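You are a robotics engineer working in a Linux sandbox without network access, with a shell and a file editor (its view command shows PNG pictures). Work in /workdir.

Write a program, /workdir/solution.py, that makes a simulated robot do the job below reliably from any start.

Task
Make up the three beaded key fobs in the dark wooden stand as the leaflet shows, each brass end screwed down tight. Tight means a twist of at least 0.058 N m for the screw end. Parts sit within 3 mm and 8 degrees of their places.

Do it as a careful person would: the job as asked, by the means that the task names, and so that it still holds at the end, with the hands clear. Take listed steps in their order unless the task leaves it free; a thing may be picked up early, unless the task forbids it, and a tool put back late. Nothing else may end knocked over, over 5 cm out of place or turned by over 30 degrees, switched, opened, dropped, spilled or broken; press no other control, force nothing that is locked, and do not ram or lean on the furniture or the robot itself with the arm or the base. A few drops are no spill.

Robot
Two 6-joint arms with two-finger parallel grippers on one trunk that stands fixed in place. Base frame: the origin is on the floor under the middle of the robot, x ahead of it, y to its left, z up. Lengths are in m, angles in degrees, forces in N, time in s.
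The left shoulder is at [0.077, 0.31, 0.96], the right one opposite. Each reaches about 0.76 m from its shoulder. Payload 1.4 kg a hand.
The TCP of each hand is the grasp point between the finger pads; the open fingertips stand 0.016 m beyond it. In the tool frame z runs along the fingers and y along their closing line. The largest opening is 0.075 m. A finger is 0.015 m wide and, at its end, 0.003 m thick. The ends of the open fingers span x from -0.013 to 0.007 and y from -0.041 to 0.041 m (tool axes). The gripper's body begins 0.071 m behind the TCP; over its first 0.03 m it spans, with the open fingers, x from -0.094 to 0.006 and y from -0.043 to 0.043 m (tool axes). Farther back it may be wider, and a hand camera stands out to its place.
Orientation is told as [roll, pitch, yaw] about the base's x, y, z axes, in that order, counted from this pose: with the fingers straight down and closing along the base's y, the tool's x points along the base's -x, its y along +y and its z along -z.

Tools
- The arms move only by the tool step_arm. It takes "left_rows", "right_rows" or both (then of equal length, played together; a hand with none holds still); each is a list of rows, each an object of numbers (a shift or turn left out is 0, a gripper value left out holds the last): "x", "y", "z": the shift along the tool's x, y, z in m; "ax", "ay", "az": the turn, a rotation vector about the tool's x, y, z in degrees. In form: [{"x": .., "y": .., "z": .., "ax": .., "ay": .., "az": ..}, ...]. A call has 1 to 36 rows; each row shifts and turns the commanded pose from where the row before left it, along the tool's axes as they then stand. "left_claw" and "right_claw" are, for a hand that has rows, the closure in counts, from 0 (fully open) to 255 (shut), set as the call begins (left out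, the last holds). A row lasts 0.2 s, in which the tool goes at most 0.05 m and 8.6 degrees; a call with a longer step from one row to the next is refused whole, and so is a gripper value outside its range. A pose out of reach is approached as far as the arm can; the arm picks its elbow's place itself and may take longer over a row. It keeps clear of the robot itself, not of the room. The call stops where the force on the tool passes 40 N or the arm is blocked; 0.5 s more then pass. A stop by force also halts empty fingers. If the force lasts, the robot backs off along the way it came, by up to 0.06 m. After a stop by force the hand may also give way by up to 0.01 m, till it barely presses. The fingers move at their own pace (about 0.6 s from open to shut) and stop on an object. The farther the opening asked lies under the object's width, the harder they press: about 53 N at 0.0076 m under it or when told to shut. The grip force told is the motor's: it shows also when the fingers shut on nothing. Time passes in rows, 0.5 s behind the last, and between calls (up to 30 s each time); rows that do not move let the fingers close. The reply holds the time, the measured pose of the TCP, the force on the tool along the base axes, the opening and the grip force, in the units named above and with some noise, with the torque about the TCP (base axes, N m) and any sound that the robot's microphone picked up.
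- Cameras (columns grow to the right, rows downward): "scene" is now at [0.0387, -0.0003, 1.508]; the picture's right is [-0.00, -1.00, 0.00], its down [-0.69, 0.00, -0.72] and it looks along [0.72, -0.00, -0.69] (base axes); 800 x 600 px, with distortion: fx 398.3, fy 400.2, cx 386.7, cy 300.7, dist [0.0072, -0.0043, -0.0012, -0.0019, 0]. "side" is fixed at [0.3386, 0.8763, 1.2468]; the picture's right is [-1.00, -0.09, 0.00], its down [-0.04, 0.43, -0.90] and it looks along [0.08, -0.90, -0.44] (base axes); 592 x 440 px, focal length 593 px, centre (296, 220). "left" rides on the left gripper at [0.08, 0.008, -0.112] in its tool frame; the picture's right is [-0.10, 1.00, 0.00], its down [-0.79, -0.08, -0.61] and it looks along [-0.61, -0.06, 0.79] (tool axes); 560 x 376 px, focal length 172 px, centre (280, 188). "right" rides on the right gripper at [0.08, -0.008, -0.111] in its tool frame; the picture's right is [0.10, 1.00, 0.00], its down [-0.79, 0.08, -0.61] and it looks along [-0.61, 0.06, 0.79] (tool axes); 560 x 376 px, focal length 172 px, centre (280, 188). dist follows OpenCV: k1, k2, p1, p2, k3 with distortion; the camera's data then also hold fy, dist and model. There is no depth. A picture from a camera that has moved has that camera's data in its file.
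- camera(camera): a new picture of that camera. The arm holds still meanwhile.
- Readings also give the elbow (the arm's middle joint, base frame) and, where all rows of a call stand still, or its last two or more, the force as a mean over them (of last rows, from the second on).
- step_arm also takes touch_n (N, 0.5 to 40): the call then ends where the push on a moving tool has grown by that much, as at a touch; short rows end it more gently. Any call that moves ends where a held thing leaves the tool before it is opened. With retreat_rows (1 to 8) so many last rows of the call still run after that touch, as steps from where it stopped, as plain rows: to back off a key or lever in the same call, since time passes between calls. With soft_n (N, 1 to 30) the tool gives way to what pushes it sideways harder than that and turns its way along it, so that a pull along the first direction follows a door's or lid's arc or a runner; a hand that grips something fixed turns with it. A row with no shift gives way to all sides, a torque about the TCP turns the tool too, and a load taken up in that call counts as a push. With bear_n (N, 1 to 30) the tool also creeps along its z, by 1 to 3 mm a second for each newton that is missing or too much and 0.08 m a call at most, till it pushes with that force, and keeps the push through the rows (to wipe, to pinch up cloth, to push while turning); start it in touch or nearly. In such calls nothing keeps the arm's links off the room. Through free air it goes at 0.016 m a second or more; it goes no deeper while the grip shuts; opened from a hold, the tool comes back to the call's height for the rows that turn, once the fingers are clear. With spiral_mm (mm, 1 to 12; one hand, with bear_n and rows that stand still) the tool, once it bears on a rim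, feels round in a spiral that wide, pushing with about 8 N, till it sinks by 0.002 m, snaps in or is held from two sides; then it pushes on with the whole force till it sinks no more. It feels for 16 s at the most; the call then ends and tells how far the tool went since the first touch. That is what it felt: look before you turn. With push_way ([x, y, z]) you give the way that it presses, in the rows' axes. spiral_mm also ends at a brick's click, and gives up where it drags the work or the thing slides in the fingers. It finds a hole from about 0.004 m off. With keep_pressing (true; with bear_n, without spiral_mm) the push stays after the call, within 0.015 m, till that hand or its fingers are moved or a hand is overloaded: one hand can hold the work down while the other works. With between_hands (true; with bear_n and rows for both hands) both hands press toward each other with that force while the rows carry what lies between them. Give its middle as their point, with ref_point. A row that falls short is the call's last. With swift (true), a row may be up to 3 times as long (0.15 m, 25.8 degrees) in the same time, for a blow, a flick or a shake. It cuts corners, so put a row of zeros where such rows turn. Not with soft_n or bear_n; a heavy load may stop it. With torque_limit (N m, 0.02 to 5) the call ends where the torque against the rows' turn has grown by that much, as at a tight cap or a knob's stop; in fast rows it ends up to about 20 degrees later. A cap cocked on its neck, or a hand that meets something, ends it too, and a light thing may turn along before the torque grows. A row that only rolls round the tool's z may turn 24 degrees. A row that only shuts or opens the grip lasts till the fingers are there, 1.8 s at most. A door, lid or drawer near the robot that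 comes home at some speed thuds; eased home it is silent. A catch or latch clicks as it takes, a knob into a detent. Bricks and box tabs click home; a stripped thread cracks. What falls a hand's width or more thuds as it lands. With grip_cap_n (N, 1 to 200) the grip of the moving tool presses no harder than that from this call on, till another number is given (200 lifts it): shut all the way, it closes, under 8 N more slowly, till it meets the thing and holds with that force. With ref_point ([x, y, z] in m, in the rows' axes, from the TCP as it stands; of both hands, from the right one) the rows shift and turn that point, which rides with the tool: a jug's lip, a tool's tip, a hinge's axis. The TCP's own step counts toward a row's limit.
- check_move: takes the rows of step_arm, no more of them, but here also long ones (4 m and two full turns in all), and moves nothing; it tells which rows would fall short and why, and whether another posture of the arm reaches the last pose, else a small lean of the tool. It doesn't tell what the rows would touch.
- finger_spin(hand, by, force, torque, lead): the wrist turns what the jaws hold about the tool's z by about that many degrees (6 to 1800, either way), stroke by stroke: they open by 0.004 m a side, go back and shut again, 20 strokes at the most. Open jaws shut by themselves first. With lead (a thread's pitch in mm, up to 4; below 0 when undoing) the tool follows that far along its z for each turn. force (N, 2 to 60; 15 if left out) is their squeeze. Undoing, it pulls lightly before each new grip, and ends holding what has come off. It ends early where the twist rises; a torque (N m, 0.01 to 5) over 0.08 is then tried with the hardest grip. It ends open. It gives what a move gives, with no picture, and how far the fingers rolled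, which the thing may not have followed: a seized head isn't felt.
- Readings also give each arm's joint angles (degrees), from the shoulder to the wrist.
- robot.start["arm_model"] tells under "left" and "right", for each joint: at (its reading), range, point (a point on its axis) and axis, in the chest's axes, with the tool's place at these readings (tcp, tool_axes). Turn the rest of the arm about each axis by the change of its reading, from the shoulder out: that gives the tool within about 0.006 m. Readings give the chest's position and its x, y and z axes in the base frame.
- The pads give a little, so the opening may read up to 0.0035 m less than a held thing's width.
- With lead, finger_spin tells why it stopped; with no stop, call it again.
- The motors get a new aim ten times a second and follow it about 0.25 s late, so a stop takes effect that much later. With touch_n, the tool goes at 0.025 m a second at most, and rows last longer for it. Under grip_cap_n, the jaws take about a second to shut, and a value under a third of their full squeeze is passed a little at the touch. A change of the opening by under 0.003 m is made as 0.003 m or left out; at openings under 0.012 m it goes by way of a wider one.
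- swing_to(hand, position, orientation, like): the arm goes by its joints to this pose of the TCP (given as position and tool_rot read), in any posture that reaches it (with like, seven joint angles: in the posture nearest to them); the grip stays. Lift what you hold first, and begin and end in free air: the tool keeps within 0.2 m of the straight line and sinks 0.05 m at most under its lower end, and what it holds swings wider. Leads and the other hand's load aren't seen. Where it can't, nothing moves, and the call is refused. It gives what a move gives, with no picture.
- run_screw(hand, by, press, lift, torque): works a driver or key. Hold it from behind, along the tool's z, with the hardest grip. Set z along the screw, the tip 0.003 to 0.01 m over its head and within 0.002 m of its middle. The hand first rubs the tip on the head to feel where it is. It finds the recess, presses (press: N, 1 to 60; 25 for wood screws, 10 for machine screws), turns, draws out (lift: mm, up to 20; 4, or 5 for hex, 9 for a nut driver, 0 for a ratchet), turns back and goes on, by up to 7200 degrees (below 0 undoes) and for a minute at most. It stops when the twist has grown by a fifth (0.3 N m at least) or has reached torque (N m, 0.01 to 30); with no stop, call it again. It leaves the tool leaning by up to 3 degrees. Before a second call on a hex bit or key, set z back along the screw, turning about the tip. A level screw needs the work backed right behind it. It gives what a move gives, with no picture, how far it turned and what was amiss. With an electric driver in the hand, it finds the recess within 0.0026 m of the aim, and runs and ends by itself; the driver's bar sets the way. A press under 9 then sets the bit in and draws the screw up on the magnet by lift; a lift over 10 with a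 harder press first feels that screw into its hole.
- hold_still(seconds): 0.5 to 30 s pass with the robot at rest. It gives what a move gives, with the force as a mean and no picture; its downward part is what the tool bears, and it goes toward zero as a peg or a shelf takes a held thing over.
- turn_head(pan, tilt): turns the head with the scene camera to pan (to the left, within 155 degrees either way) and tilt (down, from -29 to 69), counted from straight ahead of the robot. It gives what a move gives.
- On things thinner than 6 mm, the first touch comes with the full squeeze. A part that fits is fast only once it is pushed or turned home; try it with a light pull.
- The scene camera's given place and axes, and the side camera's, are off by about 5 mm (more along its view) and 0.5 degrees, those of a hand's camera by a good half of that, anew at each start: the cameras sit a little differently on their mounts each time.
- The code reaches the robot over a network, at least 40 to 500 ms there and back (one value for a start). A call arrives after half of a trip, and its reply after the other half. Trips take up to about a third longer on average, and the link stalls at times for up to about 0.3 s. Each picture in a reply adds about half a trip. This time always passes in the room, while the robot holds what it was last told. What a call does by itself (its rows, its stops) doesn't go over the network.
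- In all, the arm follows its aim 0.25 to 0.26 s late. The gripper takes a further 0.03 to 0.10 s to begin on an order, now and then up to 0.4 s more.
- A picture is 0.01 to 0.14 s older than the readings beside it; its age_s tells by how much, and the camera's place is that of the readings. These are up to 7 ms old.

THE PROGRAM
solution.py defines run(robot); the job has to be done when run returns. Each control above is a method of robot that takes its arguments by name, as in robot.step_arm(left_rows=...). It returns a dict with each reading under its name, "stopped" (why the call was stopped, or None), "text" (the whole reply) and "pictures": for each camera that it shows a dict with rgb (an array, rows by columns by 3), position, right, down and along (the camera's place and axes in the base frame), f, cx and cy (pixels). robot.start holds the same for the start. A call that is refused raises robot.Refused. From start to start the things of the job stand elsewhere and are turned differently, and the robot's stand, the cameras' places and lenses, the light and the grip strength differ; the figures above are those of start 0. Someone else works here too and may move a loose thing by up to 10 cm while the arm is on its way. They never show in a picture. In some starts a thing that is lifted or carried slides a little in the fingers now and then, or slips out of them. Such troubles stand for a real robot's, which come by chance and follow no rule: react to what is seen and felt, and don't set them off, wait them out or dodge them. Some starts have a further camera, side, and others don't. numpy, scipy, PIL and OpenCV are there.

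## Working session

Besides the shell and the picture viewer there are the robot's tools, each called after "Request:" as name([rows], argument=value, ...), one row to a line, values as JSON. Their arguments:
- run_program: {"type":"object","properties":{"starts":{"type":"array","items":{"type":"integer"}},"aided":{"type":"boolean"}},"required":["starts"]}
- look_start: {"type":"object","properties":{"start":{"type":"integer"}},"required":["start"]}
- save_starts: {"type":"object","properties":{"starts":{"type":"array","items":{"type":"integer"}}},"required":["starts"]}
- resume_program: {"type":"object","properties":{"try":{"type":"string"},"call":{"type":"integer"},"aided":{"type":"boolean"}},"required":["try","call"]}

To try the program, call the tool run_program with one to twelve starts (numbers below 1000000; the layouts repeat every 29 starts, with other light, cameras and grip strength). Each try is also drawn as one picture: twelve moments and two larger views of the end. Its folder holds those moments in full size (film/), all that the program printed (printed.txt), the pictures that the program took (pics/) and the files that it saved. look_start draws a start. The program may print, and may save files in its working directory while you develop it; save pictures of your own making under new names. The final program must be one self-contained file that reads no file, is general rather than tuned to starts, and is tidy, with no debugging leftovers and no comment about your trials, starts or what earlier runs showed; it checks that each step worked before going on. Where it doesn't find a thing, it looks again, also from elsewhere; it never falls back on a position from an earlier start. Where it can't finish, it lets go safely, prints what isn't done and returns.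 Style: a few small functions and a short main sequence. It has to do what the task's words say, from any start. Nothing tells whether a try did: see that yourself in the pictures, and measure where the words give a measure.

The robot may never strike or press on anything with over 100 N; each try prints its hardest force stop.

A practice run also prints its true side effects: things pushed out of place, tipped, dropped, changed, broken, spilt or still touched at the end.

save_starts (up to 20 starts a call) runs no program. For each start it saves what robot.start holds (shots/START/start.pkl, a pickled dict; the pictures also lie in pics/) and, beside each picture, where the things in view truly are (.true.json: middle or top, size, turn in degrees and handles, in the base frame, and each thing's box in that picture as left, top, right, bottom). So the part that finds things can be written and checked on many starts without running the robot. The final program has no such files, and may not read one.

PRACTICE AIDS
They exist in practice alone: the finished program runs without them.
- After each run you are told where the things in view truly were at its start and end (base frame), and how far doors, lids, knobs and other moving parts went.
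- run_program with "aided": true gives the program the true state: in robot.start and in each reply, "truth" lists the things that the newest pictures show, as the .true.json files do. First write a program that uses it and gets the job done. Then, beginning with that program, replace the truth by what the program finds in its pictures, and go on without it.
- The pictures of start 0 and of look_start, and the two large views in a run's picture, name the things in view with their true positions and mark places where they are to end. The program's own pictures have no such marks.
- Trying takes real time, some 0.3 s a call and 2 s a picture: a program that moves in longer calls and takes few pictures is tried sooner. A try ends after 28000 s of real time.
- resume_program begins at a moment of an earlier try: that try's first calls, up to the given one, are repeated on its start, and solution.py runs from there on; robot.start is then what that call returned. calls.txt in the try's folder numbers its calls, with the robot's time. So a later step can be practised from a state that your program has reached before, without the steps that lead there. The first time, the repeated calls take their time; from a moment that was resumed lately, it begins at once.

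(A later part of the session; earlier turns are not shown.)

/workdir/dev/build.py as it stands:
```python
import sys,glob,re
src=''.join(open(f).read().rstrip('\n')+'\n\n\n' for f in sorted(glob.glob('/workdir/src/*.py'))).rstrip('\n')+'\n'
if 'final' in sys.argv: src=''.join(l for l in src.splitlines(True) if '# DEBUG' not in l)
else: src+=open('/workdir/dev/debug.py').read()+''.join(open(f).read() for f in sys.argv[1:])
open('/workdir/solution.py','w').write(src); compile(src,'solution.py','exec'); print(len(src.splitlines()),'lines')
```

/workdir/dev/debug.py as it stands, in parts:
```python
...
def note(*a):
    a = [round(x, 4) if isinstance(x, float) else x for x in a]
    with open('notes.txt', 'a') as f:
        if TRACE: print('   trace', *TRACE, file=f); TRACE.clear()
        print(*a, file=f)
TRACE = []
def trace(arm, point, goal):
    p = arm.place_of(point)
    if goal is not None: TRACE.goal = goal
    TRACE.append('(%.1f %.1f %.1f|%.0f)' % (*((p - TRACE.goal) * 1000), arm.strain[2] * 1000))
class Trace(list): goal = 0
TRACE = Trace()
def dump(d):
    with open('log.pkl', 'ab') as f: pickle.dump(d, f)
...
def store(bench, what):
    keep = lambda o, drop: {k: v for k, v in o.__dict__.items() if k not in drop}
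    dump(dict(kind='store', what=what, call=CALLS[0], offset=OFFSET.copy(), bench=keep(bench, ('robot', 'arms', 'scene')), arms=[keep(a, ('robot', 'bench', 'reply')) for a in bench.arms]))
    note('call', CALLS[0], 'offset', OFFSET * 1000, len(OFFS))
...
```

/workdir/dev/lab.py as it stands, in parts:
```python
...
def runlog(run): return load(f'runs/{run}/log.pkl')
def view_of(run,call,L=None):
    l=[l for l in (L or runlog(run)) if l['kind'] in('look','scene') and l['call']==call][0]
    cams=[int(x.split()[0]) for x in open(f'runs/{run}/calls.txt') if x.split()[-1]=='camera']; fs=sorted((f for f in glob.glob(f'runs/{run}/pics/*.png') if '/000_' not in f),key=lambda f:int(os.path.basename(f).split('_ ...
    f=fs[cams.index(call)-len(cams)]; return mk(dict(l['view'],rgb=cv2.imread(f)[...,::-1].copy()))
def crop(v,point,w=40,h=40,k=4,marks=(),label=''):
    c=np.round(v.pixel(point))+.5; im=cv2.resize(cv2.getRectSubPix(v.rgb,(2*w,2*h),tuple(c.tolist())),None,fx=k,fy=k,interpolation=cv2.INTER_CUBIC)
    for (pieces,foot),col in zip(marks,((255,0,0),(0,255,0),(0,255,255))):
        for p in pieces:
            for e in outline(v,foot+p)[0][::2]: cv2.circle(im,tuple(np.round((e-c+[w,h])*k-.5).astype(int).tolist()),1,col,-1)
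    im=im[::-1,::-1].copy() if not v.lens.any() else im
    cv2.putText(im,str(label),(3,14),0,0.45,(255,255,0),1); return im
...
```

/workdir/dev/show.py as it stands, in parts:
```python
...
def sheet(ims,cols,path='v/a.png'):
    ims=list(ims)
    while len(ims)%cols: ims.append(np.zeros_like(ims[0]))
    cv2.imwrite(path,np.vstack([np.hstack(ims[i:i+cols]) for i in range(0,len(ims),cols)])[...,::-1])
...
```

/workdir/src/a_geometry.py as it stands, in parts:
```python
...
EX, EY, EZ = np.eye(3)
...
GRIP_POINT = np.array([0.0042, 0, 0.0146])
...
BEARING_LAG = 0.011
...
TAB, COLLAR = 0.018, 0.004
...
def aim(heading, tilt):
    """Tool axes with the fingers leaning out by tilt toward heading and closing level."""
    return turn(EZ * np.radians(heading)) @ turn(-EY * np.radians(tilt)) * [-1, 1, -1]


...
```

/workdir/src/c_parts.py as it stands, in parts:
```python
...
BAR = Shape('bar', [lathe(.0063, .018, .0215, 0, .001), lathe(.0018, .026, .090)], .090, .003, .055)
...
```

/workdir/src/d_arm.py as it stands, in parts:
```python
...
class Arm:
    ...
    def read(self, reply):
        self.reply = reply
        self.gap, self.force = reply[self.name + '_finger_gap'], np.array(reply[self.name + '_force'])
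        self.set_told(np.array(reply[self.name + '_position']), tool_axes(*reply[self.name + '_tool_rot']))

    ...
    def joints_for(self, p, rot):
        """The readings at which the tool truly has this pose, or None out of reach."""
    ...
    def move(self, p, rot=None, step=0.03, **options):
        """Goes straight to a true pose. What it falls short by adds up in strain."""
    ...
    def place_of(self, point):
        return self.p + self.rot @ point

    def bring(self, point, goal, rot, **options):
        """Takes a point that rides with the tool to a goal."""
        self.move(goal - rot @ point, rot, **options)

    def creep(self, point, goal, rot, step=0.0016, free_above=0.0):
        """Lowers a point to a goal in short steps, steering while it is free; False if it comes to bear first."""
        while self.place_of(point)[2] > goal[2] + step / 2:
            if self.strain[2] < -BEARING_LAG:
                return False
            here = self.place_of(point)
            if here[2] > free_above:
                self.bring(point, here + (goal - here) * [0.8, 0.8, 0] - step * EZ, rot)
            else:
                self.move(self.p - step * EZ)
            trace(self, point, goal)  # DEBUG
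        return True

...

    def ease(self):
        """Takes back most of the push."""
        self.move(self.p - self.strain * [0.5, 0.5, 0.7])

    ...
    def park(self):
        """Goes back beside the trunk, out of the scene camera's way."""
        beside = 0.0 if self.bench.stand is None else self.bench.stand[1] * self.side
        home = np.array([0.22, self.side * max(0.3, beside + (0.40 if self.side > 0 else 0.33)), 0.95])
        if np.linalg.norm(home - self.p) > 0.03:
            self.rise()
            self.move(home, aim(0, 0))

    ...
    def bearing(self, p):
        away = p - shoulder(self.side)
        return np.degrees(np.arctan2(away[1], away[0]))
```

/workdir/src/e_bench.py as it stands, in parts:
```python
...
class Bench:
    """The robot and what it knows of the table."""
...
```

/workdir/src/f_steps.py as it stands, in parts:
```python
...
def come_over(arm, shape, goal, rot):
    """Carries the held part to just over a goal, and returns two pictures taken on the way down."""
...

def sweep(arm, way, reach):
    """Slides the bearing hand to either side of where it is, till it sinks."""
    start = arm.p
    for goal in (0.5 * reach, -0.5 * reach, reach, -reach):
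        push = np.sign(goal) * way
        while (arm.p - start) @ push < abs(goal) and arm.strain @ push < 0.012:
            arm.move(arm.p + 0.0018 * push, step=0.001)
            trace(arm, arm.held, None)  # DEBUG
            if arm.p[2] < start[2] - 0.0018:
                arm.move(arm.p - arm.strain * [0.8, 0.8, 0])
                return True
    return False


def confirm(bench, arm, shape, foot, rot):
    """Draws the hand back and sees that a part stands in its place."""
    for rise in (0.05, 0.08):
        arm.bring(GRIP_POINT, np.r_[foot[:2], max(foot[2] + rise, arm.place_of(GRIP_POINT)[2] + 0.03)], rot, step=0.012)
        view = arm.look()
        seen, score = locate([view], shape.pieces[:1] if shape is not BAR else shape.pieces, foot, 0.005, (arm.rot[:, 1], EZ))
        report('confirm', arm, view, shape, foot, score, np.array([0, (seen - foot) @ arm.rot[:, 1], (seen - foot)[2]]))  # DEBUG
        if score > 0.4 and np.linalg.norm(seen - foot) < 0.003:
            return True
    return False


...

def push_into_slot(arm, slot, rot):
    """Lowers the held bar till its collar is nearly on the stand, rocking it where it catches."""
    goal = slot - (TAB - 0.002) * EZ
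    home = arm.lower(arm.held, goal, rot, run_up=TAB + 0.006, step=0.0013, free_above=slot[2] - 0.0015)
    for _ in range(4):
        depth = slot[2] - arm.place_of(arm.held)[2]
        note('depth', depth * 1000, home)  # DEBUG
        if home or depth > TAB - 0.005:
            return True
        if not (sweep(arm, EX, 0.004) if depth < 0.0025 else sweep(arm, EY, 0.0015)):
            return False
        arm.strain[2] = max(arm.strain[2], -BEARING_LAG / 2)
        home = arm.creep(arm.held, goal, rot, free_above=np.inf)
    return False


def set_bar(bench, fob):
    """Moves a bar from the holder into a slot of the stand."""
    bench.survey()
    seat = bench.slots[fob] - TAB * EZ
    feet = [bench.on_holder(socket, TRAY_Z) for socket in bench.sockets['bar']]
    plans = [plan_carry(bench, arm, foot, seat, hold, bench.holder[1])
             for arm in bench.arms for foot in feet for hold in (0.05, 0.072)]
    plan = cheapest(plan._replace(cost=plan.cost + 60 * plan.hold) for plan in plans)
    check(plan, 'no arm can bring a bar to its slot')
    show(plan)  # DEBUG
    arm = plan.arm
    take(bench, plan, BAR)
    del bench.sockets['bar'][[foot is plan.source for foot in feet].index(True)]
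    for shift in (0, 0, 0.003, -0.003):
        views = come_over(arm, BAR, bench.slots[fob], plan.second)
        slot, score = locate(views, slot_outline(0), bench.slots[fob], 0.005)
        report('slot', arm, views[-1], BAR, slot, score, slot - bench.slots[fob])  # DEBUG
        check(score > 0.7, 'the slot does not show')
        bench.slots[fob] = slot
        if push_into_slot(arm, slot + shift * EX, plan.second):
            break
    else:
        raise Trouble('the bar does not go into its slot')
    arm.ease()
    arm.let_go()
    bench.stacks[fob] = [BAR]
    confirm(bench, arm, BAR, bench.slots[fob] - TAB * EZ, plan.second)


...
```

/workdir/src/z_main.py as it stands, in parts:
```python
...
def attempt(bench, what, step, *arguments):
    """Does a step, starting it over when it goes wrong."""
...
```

```bash
cd /workdir; for s in 3 13; do echo "--- $s"; cut -c1-900 runs/019_start$s/notes.txt; done; cat shots/0/pics/000_scene.true.json | head -60
```

```text
--- 3
===== finding the stand t 0.0 0.0
call 0 offset [0. 0. 0.] 0
fingers right [-0.96  0.05 -0.74]
fingers left [-0.94  0.96  0.16]
===== bar 1 t 30.0 54.6
call 38 offset [7.7  3.25 0.  ] 6
survey #40 holder (array([498.89,  47.1 ]), -2.5) orange orange green yellow white blue red black green white black yellow blue purple brown
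plan left cost 3.2 [510.1   96.65 744.5 ] headings -27 -24 tilt 37 hold 0.05 
  sight #43 bar score 0.67 [0.7 1.  0. ] truth bead [ 1.1 -0.6  0.1] tilt 0
  sight #45 bar score 0.65 [0.5 1.  0. ] truth bead [ 0.9 -0.6  0.1] tilt 0
   trace (-1.5 1.1 8.8|1) (1.0 0.3 8.9|-1) (0.8 -0.4 7.6|-1) (0.3 -0.7 6.0|-1) (0.4 -0.8 5.4|-2) (-0.8 -0.4 2.9|-1) (-0.5 1.2 -0.4|0)
held [34.28 -0.   54.93] aside -0.4435 gap 0.0027
  socket #57 bar score 0.89 [-1.5 -0.1 17. ] truth bead [  2.4  -2.7 -10.9] tilt 1
  in hand #61 bar score 0.71 [ 0.  -0.3  2.3] truth bead [-0.7  0.1 -0.3] tilt 0
  in hand #63 bar score 0.69 [ 0.  -0.1  1.5] truth bead [-0.  -0.4  0.2] tilt 0
  slot #63 bar score 0.89 [0.2 0.9 0. ] truth bead [ -0.5   0.6 -12. ] tilt 0
   trace (1.5 0.9 23.5|-2) (0.1 2.1 20.3|-0) (-0.5 0.9 19.2|-1) (-1.0 -0.1 17.3|0) (0.7 -0.4 15.9|0) (0.9 0.2 15.8|-1) (0.8 -0.5 15.9|-2) (1.2 -0.1 16.4|-4) (1.8 -0.4 16.3|-5) (1.4 -0.8 16.0|-6) (1.4 -0.5 16.0|-8) (1.3 -0.6 15.9|-9) (1.6 -0.4 16.1|-10) (1.5 -0.4 15.3|-11) (1.4 -0.5 15.4|-12)
depth 0.582 False
   trace (1.5 -0.7 15.5|-12) (1.6 -0.6 15.2|-12) (2.8 -0.7 15.6|-12) (3.0 -0.5 15.7|-12) (3.0 -0.6 15.8|-13) (2.7 -0.9 16.0|-13) (2.6 -1.0 16.1|-13) (2.2 -1.2 15.5|-12) (2.8 -0.8 15.4|-12) (2.8 -0.8 15.2|-12) (3.0 -0.8 15.5|-12) (3.7 -0.9 15.0|-12) (5.3 -1.2 15.5|-12) (5.8 -1.2 15.8|-13) (6.1 -1.0 15.9|-13) (5.5 -1.9 16.1|-13) (5.4 -2.0 16.1|-13) (5.4 -1.8 15.7|-12)
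  in hand #101 bar score 0.71 [ 0.  -0.3  2.2] truth bead [-0.4  0.1 -0. ] tilt 1
  in hand #103 bar score 0.69 [ 0.  -0.2  1. ] truth bead [ 0.2  0.2 -0.1] tilt 0
  slot #103 bar score 0.89 [-0.1 -0.2  0. ] truth bead [ -0.6   0.4 -13. ] tilt 0
   trace (0.1 0.1 21.6|-1) (0.0 0.5 17.4|2) (0.1 0.1 17.1|1) (-0.5 -2.2 17.1|-0) (0.1 -0.5 15.9|-1) (0.4 1.8 15.1|-1) (0.0 0.8 15.1|-2) (0.2 -0.3 14.0|-3) (-0.1 -0.1 13.0|-3) (-0.1 0.1 11.9|-3) (-0.1 0.1 11.8|-4) (0.1 0.1 11.5|-5) (-0.0 0.4 11.6|-7) (-0.1 0.2 11.6|-8) (0.0 0.2 11.7|-9) (-0.0 0.2 11.3|-10) (0.3 1.0 11.1|-11)
depth 4.91 False
   trace (0.1 0.8 11.5|-12) (0.2 1.0 11.4|-12) (0.5 1.1 11.4|-12) (0.5 1.3 11.3|-11) (0.8 1.4 11.7|-12) (0.5 1.2 11.1|-11) (0.4 0.9 11.2|-11) (0.5 -0.2 11.6|-12) (0.1 -0.0 11.3|-12) (0.6 0.6 11.6|-12) (0.6 0.9 11.4|-12) (0.7 1.0 11.3|-11) (0.6 1.3 11.4|-12) (0.8 1.5 11.2|-11) (0.6 1.7 11.0|-11) (0.8 1.7 11.1|-11) (0.8 1.1 11.2|-11) (0.5 0.7 11.3|-11) (0.6 0.1 11.8|-12) (0.4 -0.1 11.4|-12) (0.2 -0.5 11.4|-12) (0.1 -0.6 11.5|-12)
  in hand #147 bar score 0.72 [ 0.  -0.1  2.3] truth bead [ 0.3 -0.5 -0.2] tilt 0
  in hand #149 bar score 0.68 [ 0.  -0.1  1.2] truth bead [-0.  -0.6 -0.4] tilt 1
  slot #149 bar score 0.89 [0.1 0.1 0. ] truth bead [ -0.5  -0.5 -13. ] tilt 1
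   trace (2.2 -0.2 22.0|-1) (-2.1 1.8 18.5|1) (1.6 0.2 17.0|1) (0.8 -0.9 18.3|-1) (-0.8 0.2 17.6|-2) (1.5 -1.3 16.3|-2) (1.5 -1.0 16.4|-3) (0.1 0.1 16.4|-5) (0.3 0.1 16.4|-6) (0.5 0.0 16.4|-7) (1.6 -0.6 16.2|-8) (1.7 -1.1 16.2|-9) (1.9 -0.7 16.2|-11) (1.7 -0.6 15.9|-12)
depth 0.0958 False
   trace (1.8 -0.5 15.7|-12) (2.0 -0.6 15.5|-11) (3.7 -1.3 15.6|-11) (4.0 -1.2 16.0|-12) (3.4 -1.9 15.5|-11) (3.8 -1.8 16.4|-12) (3.6 -1.7 16.1|-12) (3.2 -2.1 16.7|-12) (2.3 -1.9 15.8|-12) (2.3 -1.6 15.8|-12) (2.5 -0.9 15.6|-11) (2.6 -1.0 15.6|-11) (3.0 -1.1 15.9|-12) (4.9 -1.5 15.6|-11) (5.9 -1.7 15.8|-12) (6.1 -1.7 16.1|-12) (6.1 -1.6 16.1|-12) (6.1 -2.0 16.1|-12) (5.9 -2.3 16.1|-12) (5.6 -2.3 16.0|-12) (5.4 -2.6 16.2|-12)
  in hand #189 bar score 0.72 [ 0.  -0.2  3. ] truth bead [ 0.9 -0.6 -0.3] tilt 0
  in hand #191 bar score 0.68 [ 0.  -0.2  0.5] truth bead [-0.3  0.3 -0. ] tilt 1
  slot #191 bar score 0.89 [-0.2  0.   0. ] truth bead [ -0.7   0.5 -10. ] tilt 1
   trace (0.6 0.6 18.4|-2) (0.7 1.0 18.4|-4) (1.4 -0.0 16.6|-3) (0.1 0.1 18.0|-6) (-0.5 -0.2 17.2|-6) (2.4 -1.3 16.7|-7) (0.8 -0.4 16.3|-8) (1.2 -0.5 17.2|-10) (1.3 -0.4 16.7|-11) (1.2 -0.2 16.2|-12)
depth -0.1838 False
   trace (1.0 -0.2 16.3|-12) (1.9 -0.5 15.9|-11) (2.6 0.8 11.4|-7) (2.9 1.5 8.4|-5) (3.3 1.4 7.9|-6) (2.9 1.5 6.7|-7) (3.3 1.4 5.3|-7) (3.3 1.4 5.3|-9) (3.1 1.4 3.5|-8) (3.1 1.4 0.4|-7)
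depth 15.5843 True
  confirm #217 bar score 0.76 [ 0.  -0.2  2.9] truth bead [ 0.3 -0.5  0. ] tilt 0
===== bar 2 t 30.0 239.6
--- 13
===== finding the stand t 0.0 0.0
call 0 offset [0. 0. 0.] 0
fingers right [ 0.08 -0.19 -0.52]
fingers left [-0.52 -1.29  0.33]
===== bar 1 t 29.1 53.7
call 38 offset [1.6 0.5 0. ] 3
survey #40 holder (array([469.16,  80.65]), 28.9) green yellow black red black white orange purple brown white blue green yellow blue brown
plan left cost 4.4 [452.88 128.78 744.5 ] headings -7 -36 tilt 40 hold 0.05 
  sight #43 bar score 0.60 [0.9 0.2 0. ] truth bead [1.2 0.5 0.1] tilt 0
  sight #45 bar score 0.61 [0.9 0.3 0. ] truth bead [1.1 0.3 0.1] tilt 0
   trace (-0.5 0.1 13.7|1) (-1.0 0.4 12.1|1) (0.5 -1.3 10.6|1) (0.1 -0.3 9.9|-0) (-0.7 0.7 8.3|-0) (-0.7 0.5 5.7|1) (0.3 -0.2 4.9|-0) (0.7 -0.4 2.6|1) (0.2 0.2 1.7|-0) (0.2 -0.6 -0.4|0)
held [35.62  0.   51.86] aside 0.349 gap 0.0026
  socket #60 bar score 0.89 [-0.7  0.2 17. ] truth bead [  2.4  -0.5 -14.9] tilt 0
  in hand #64 bar score 0.64 [0.  0.3 1.3] truth bead [-0.2  0.3 -0.1] tilt 0
  in hand #66 bar score 0.65 [0.  0.2 1.4] truth bead [-0.3  0.1  0.1] tilt 0
  slot #66 bar score 0.88 [ 1.1 -0.4  0. ] truth bead [  1.4  -0.2 -13. ] tilt 0
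   trace (-0.4 -0.2 21.5|0) (0.0 -0.4 21.5|-1) (0.1 -0.3 20.3|-1) (-0.5 0.0 19.2|-1) (-0.8 0.3 15.5|1) (-1.1 -0.4 14.9|1) (-1.0 -0.4 13.8|0) (-1.0 -0.4 13.3|-0) (-1.1 -0.4 13.1|-2) (-1.1 -0.5 13.1|-3) (-1.2 -0.5 13.0|-4) (-1.3 -0.3 12.7|-5) (-1.5 -0.7 11.9|-6) (-1.2 -0.7 12.1|-7) (-1.2 -0.8 11.9|-8) (-1.2 -0.7 12.0|-10) (-1.2 -0.7 12.0|-11) (-1.2 -0.7 11.9|-12)
depth 4.0912 False
   trace (-1.1 -0.6 12.0|-12) (-1.0 -0.4 12.0|-12) (-1.2 -1.0 12.0|-12) (-1.3 -1.2 11.9|-12) (-1.6 -1.3 12.0|-12) (-1.6 -1.6 12.2|-12) (-1.4 -1.4 12.2|-12) (-1.2 -1.3 12.2|-12) (-0.9 0.3 12.1|-12) (-0.9 0.1 12.1|-12) (-1.0 -0.6 11.9|-12) (-1.2 -1.1 12.0|-12) (-1.4 -1.4 12.0|-12) (-1.5 -1.7 12.1|-12) (-1.3 -1.9 12.0|-12) (-1.4 -2.2 11.9|-12)
  in hand #105 bar score 0.65 [0.  0.1 1. ] truth bead [-0.4  0.4  0.4] tilt 0
  in hand #107 bar score 0.64 [ 0.  -0.1  1.4] truth bead [-0.5 -0.1  0.3] tilt 0
  slot #107 bar score 0.88 [-0.1  0.   0. ] truth bead [ -1.7  -1.2 -12. ] tilt 0
   trace (-1.7 -0.3 20.2|2) (1.2 -1.0 21.0|0) (-0.8 1.5 17.2|3) (-1.2 0.2 14.6|4) (-0.9 -0.3 14.4|3) (-0.9 -0.3 14.5|2) (-0.8 -0.1 14.0|1) (-0.9 -0.1 13.2|0) (-0.9 -0.1 12.9|-1) (-1.0 0.0 12.8|-2) (-0.9 0.2 12.5|-3) (-0.9 0.2 12.5|-4) (-0.9 0.2 12.5|-5) (-0.9 0.2 12.5|-7) (-0.9 0.1 12.4|-8) (-0.7 -0.2 12.1|-9) (-0.6 -0.2 11.9|-10) (-0.6 -0.1 12.0|-11)
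depth 4.0315 False
   trace (-0.5 0.1 12.0|-12) (-0.4 0.7 12.2|-12) (-0.5 0.1 12.1|-12) (-0.5 -0.0 12.1|-12) (-0.7 -0.3 11.9|-11) (-0.7 -0.5 11.9|-11) (-0.9 -0.7 12.0|-11) (-0.8 -1.1 12.0|-12) (-0.7 -1.0 12.0|-12) (-0.9 -1.2 12.2|-12) (-0.8 -0.7 12.1|-12) (-0.5 -0.3 12.4|-12) (-0.2 0.9 12.1|-12) (-0.2 0.8 12.0|-11) (-0.2 1.0 11.9|-11) (-0.2 0.6 11.9|-11) (-0.5 -0.1 11.9|-11) (-0.6 -0.2 11.8|-11) (-0.5 -0.5 11.9|-11) (-0.6 -0.7 12.0|-12) (-0.6 -0.8 12.1|-12) (-0.7 -1.1 12.1|-12) (-0.8 -1.5 11.9|-11)
  in hand #153 bar score 0.63 [0.  0.2 0.2] truth bead [0.1 0.1 0.7] tilt 0
  in hand #155 bar score 0.65 [0.  0.  1.1] truth bead [-0.2  0.7  1. ] tilt 1
  slot #155 bar score 0.88 [0.2 0.1 0. ] truth bead [  0.5  -0.1 -10. ] tilt 1
   trace (0.6 -0.8 23.3|-1) (0.4 -0.4 22.5|-2) (0.2 -0.4 21.6|-2) (0.8 0.7 21.0|-3) (0.1 -0.7 17.7|-1) (-0.2 -0.9 16.9|-2) (0.3 -1.0 16.9|-3) (1.6 -1.2 16.7|-4) (2.0 -2.0 16.9|-5) (1.0 -0.6 16.6|-6) (0.9 0.4 15.9|-7) (0.9 0.3 16.9|-9) (0.9 0.0 16.6|-10) (0.8 0.0 16.1|-11) (1.0 -1.0 16.4|-13)
depth -0.3521 False
   trace (1.0 -0.2 16.1|-12) (2.1 -0.7 15.7|-12) (3.7 -1.2 16.0|-12) (3.6 -2.0 16.6|-13) (3.7 -1.9 16.5|-13) (3.6 -2.1 16.3|-12) (3.5 -2.0 16.6|-13) (3.0 -2.1 16.5|-13) (2.8 -2.0 16.3|-12) (0.9 -1.1 15.9|-12) (1.0 -1.2 16.1|-12) (1.1 -1.2 16.0|-12) (1.5 -0.9 16.0|-12) (2.4 -1.1 16.1|-12) (2.6 -0.8 16.2|-12) (4.2 -1.4 16.3|-12) (6.4 -2.3 16.3|-12) (6.5 -2.4 16.1|-12) (6.6 -2.8 16.5|-13) (6.5 -2.8 16.5|-13) (6.4 -2.9 16.3|-12) (6.3 -2.9 16.2|-12) (5.6 -2.9 16.4|-12) (4.7 -2.7 16.7|-13)
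  in hand #199 bar score 0.66 [0.  0.1 0.6] truth bead [0.1 0.2 0.5] tilt 0
  in hand #201 bar score 0.65 [ 0.  -0.1 -4.4] truth bead [-0.5 -0.1  0.5] tilt 1
  slot #201 bar score 0.87 [-0.1 -0.1  0. ] truth bead [  0.4   0.8 -12. ] tilt 1
   trace (0.1 0.7 21.8|1) (0.2 -0.2 20.9|1) (-0.5 0.3 18.4|2) (0.6 -1.2 19.3|-0) (-0.2 -0.9 17.3|0) (-0.0 -0.7 17.2|-1) (0.2 -0.6 17.1|-2) (1.4 -0.3 15.6|-2) (1.5 -0.4 14.5|-2) (1.3 -0.4 12.7|-1) (1.3 -0.4 12.7|-3) (1.2 -0.4 11.1|-2) (1.0 -0.8 10.2|-3) (1.0 -0.6 8.6|-2) (1.2 -0.7 7.0|-2) (1.1 -0.6 5.4|-2) (1.4 -0.6 3.8|-2) (0.9 -0.5 2.4|-1) (1.0 -0.6 1.9|-2) (1.0 -0.7 1.6|-3) (1.2 -0.7 -0.8|-2)
depth 16.7628 True
  confirm #227 bar score 0.68 [ 0.  -0.4  2.6] truth bead [ 0.4 -0.2  0. ] tilt 0
===== bar 2 t 29.1 251.9
{"time_s": 0.0, "things": [{"name": "bead bar", "centre": [0.472, 0.06, 0.789], "size": [0.014, 0.013, 0.09], "yaw": -85.0, "tilt": 0, "foot_top_z": [0.744, 0.834], "box": [353, 393, 360, 416]}, {"name": "bead bar", "centre": [0.476, 0.01, 0.789], "size": [0.014, 0.013, 0.09], "yaw": -85.0, "tilt": 0, "foot_top_z": [0.744, 0.834], "box": [377, 390, 383, 413]}, {"name": "bead bar", "centre": [0.481, -0.04, 0.789], "size": [0.014, 0.013, 0.09], "yaw": -85.0, "tilt": 0, "foot_top_z": [0.744, 0.834], "box": [400, 389, 407, 411]}, {"name": "black disc bead", "centre": [0.558, 0.319, 0.749], "size": [0.021, 0.021, 0.01], "yaw": 65.0, "tilt": 0, "foot_top_z": [0.744, 0.754], "box": [239, 378, 249, 388]}, {"name": "orange barrel bead", "centre": [0.449, -0.261, 0.751], "size": [0.017, 0.017, 0.015], "yaw": 111.0, "tilt": 0, "foot_top_z": [0.744, 0.759]}, {"name": "white disc bead", "centre": [0.514, -0.285, 0.749], "size": [0.021, 0.021, 0.01], "yaw": 111.0, "tilt": 0, "foot_top_z": [0.744, 0.754]}, {"name": "orange barrel bead",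 "centre": [0.469, -0.307, 0.751], "size": [0.017, 0.017, 0.015], "yaw": 111.0, "tilt": 0, "foot_top_z": [0.744, 0.759], "box": [525, 410, 534, 420]}, {"name": "black disc bead", "centre": [0.513, 0.336, 0.749], "size": [0.021, 0.021, 0.01], "yaw": 65.0, "tilt": 0, "foot_top_z": [0.744, 0.754], "box": [225, 395, 236, 405]}, {"name": "blue barrel bead", "centre": [0.494, -0.246, 0.751], "size": [0.017, 0.017, 0.015], "yaw": 111.0, "tilt": 0, "foot_top_z": [0.744, 0.759]}, {"name": "white barrel bead", "centre": [0.536, 0.272, 0.751], "size": [0.017, 0.017, 0.015], "yaw": 65.0, "tilt": 0, "foot_top_z": [0.744, 0.759], "box": [258, 385, 267, 395]}, {"name": "red barrel bead", "centre": [0.494, 0.294, 0.751], "size": [0.017, 0.017, 0.015], "yaw": 65.0, "tilt": 0, "foot_top_z": [0.744, 0.759], "box": [243, 402, 252, 412]}, {"name": "blue barrel bead", "centre": [0.586, -0.204, 0.751], "size": [0.017, 0.017, 0.015], "yaw": 111.0, "tilt": 0, "foot_top_z": [0.744, 0.759]}, {"name": "green barrel bead", "centre": [0.445, 0.312, 0.751], "size": [0.017, 0.017, 0.015], "yaw": 65.0, "tilt": 0, "foot_top_z": [0.744, 0.759], "box": [229, 423, 238, 433]}, {"name": "yellow barrel bead", "centre": [0.601, -0.254, 0.751], "size": [0.017, 0.017, 0.015], "yaw": 111.0, "tilt": 0, "foot_top_z": [0.744, 0.759]}, {"name": "brown barrel bead", "centre": [0.605, 0.299, 0.751], "size": [0.017, 0.017, 0.015], "yaw": 65.0, "tilt": 0, "foot_top_z": [0.744, 0.759], "box": [252, 361, 261, 369]}, {"name": "green barrel bead", "centre": [0.537, -0.225, 0.751], "size": [0.017, 0.017, 0.015], "yaw": 111.0, "tilt": 0, "foot_top_z": [0.744, 0.759]}]}
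```

```bash
cd /workdir; export OMP_NUM_THREADS=1; cat dev/show.py; cat > /tmp/a.py <<'E'
exec(open('dev/lab.py').read())
ims=[]
for s in (0,2,3,13):
    run='019_start%d'%s; L=runlog(run)
    for r in L:
        if r['kind']=='report' and r['what'] in('slot','sight','confirm'):
            v=[l for l in L if l['kind']=='look' and l['call']==r['call']][0]['view']
            T=[t for t in v['truth'] if t['name']=='bead bar']
            t=min(T,key=lambda t:np.linalg.norm(np.array(t['centre'][:2])-r['foot'][:2]))
            print(s,r['what'],r['call'],t['yaw'],t['tilt'],end=' | ')
            if r['what']=='slot' and len(ims)<12:
                vv=view_of(run,r['call'],L); ims.append(crop(vv,r['foot']+0.018*EZ,w=22,h=28,k=7,label='%d %d'%(s,r['call'])))
    print()
sheet(ims[::2],3) if True else 0
E
python3 /tmp/a.py
```

```text
import sys,pickle,cv2,numpy as np
def load(path):
    out=[]
    with open(path,'rb') as f:
        while True:
            try: out.append(pickle.load(f))
            except EOFError: return out
def sheet(ims,cols,path='v/a.png'):
    ims=list(ims)
    while len(ims)%cols: ims.append(np.zeros_like(ims[0]))
    cv2.imwrite(path,np.vstack([np.hstack(ims[i:i+cols]) for i in range(0,len(ims),cols)])[...,::-1])
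def crop(l,w=70,h=55,k=4,c=None,label=''):
    c=(280,165) if c is None else c
    im=cv2.getRectSubPix(l['view']['rgb'],(2*w,2*h),(float(round(c[0]))+.5,float(round(c[1]))+.5))[::-1,::-1]
    im=cv2.resize(im,None,fx=k,fy=k,interpolation=cv2.INTER_CUBIC)
    cv2.putText(im,label+' '+l['name'][0]+' '+l['tag'],(3,14),0,0.5,(255,255,0),1); return im
if __name__=='__main__':
    L=load(sys.argv[1]+'/log.pkl'); idx=eval(sys.argv[2]); w,h,k,cols=eval(sys.argv[3]) if len(sys.argv)>3 else (70,55,3,4)
    sheet([crop(L[i],w,h,k,label=str(i%len(L))) for i in idx if i<len(L)],cols)
0 sight 43 -85.0 0 | 0 sight 45 -85.0 0 | 0 slot 66 -91.0 0 | 0 slot 114 -91.0 0 | 0 slot 158 -91.0 0 | 0 slot 202 -92.0 0 | 
2 sight 43 -89.0 0 | 2 sight 45 -89.0 0 | 2 slot 63 -91.0 0 | 2 slot 128 -94.0 0 | 2 slot 174 -94.0 1 | 2 slot 221 -95.0 1 | 
3 sight 43 -93.0 0 | 3 sight 45 -93.0 0 | 3 slot 63 -90.0 0 | 3 slot 103 -90.0 0 | 3 slot 149 -90.0 1 | 3 slot 191 -91.0 1 | 3 confirm 217 -90.0 0 | 
13 sight 43 -61.0 0 | 13 sight 45 -61.0 0 | 13 slot 66 -90.0 0 | 13 slot 107 -90.0 0 | 13 slot 155 -90.0 1 | 13 slot 201 -89.0 1 | 13 confirm 227 -87.0 0 | 
```

View /workdir/v/a.png

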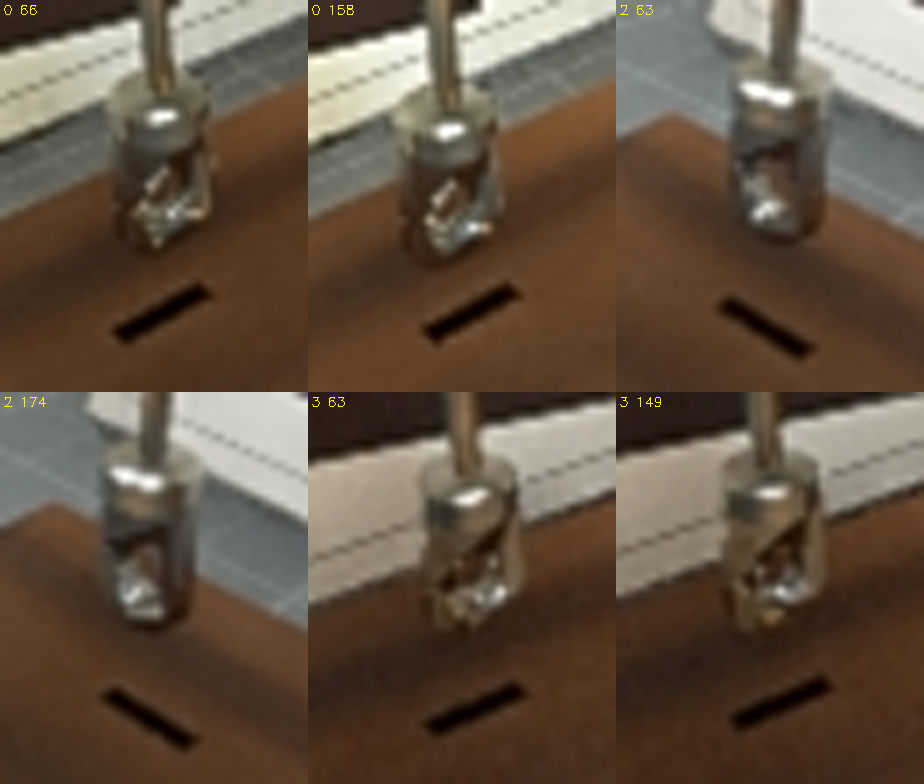

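```bash
cd /workdir; python3 - <<'E'
import re
p='dev/debug.py'; s=open(p).read()
s=s.replace("bench=keep(bench, ('robot', 'arms', 'scene')), arms","stacks=[[x.name for x in st] for st in bench.stacks], bench=keep(bench, ('robot', 'arms', 'scene', 'blobs', 'stacks')), arms")
s=s.replace("""    TRACE.append('(%.1f %.1f %.1f|%.0f)' % (*((p - TRACE.goal) * 1000), arm.strain[2] * 1000))""","""    TRACE.append('(%.1f %.1f %.1f|%.0f %.0f %.0f)' % (*((p - TRACE.goal) * 1000), *arm.strain * 1000))""")
open(p,'w').write(s)
p='src/d_arm.py'; s=open(p).read()
a=s.index("    def creep("); b=s.index("    def ease(")
s=s[:a]+'''    def creep(self, point, goal, rot, step=0.002, push=BEARING_LAG):
        """Lowers a point to a goal in short steps, steering gently; False if it comes to bear first."""
        while self.place_of(point)[2] > goal[2] + step / 2:
            if self.strain[2] < -push:
                return False
            here = self.place_of(point)
            self.bring(point, here + (goal - here) * [0.4, 0.4, 0] - step * EZ, rot)
            trace(self, point, goal)  # DEBUG
        return True

    def lower(self, point, goal, rot, run_up=0.012, **options):
        """Comes down to just over a goal and creeps the rest of the way."""
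        self.bring(point, goal + run_up * EZ, rot, step=0.008)
        self.strain = np.zeros(3)
        return self.creep(point, goal, rot, **options)

'''+s[b:]
open(p,'w').write(s)
p='src/f_steps.py'; s=open(p).read()
a=s.index("def sweep("); b=s.index("def confirm(")
s=s[:a]+'''def drag(arm, centre, way, stops):
    """Slides the bearing part along a line through a centre, from stop to stop, till it sinks."""
    level = arm.p[2]
    for stop in stops:
        push = np.sign(stop) * way
        while (arm.place_of(arm.held) - centre) @ push < abs(stop) and arm.strain @ push < 0.022:
            astray = (centre - arm.place_of(arm.held)) * (EX + EY - way)
            arm.move(arm.p + 0.0014 * push + 0.4 * astray - 0.0002 * EZ * (arm.strain[2] > -BEARING_LAG))
            trace(arm, arm.held, None)  # DEBUG
            if arm.p[2] < level - 0.0018:
                arm.move(arm.p - arm.strain * [0.8, 0.8, 0])
                return True
    return False


'''+s[b:]
a=s.index("def push_into_slot("); b=s.index("def set_bar(")
s=s[:a]+'''def push_into_slot(arm, slot, rot):
    """Lowers the held bar till its collar is nearly on the stand, dragging it across where it catches."""
    goal = slot - (TAB - 0.002) * EZ
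    arm.lower(arm.held, goal - 0.001 * EX, rot, run_up=TAB + 0.006, step=0.0016, push=0.007)
    for _ in range(4):
        depth = slot[2] - arm.place_of(arm.held)[2]
        note('depth', depth * 1000)  # DEBUG
        if depth > 0.009:
            return True
        way, reach = (EX, 0.005) if depth < 0.0025 else (EY, 0.004)
        if not drag(arm, slot, way, reach * np.array([0.7, -0.7, 1, -1])):
            return False
        arm.strain[2] = max(arm.strain[2], -0.003)
        arm.creep(arm.held, goal, rot, push=0.008)
    return False


'''+s[b:]
s=s.replace("for shift in (0, 0, 0.003, -0.003):\n        views = come_over(arm, BAR","for _ in range(6):\n        views = come_over(arm, BAR").replace("slot + shift * EX, plan.second","slot, plan.second")
s=re.sub(r", free_above=[^)]*\)",")",s)
open(p,'w').write(s)
E
grep -n free_above src/*.py
cat > dev/t1.py <<'E'

def descents(bench):
    rng = np.random.default_rng(1)
    for arm in bench.arms:
        for k in range(3):
            g = np.r_[bench.stand[0] - rng.uniform(0, 0.1), arm.side * rng.uniform(0, 0.15), 0.86]
            rot = aim(arm.bearing(g) + rng.uniform(-15, 15), 35)
            if arm.joints_for(g, rot) is None: continue
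            for step, gain in ((.0013, .8), (.0013, .3), (.003, .4), (.003, .8), (.002, 0.), (.005, .7)):
                arm.bring(GRIP_POINT, g + np.r_[rng.uniform(-.03, .03, 2), 0.06], rot)
                for up in (0.036, 0.02, 0.014): arm.bring(GRIP_POINT, g + up * EZ, rot, step=0.012)
                rec = []
                while arm.place_of(GRIP_POINT)[2] > g[2] + step / 2 and len(rec) < 25:
                    here, q = arm.place_of(GRIP_POINT), arm.q
                    to = here + (g - here) * [gain, gain, 0] - step * EZ
                    want = arm.joints_for(to - rot @ GRIP_POINT, rot)
                    arm.bring(GRIP_POINT, to, rot)
                    rec.append(np.r_[arm.place_of(GRIP_POINT) - g, want - q, arm.q - q])
                dump(dict(kind='descent', step=step, gain=gain, rec=np.array(rec), arm=arm.name))
        arm.park()

def _run(robot):
    bench = Bench(robot)
    attempt(bench, 'finding the stand', Bench.settle_in)
    try:
        for fob in range(3):
            attempt(bench, f'bar {fob + 1}', set_bar, fob)
    except Trouble as t:
        print(t); return
    for arm in bench.arms: arm.park()
    descents(bench)
E
python3 dev/build.py dev/t1.py
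```

```text
1203 lines
```

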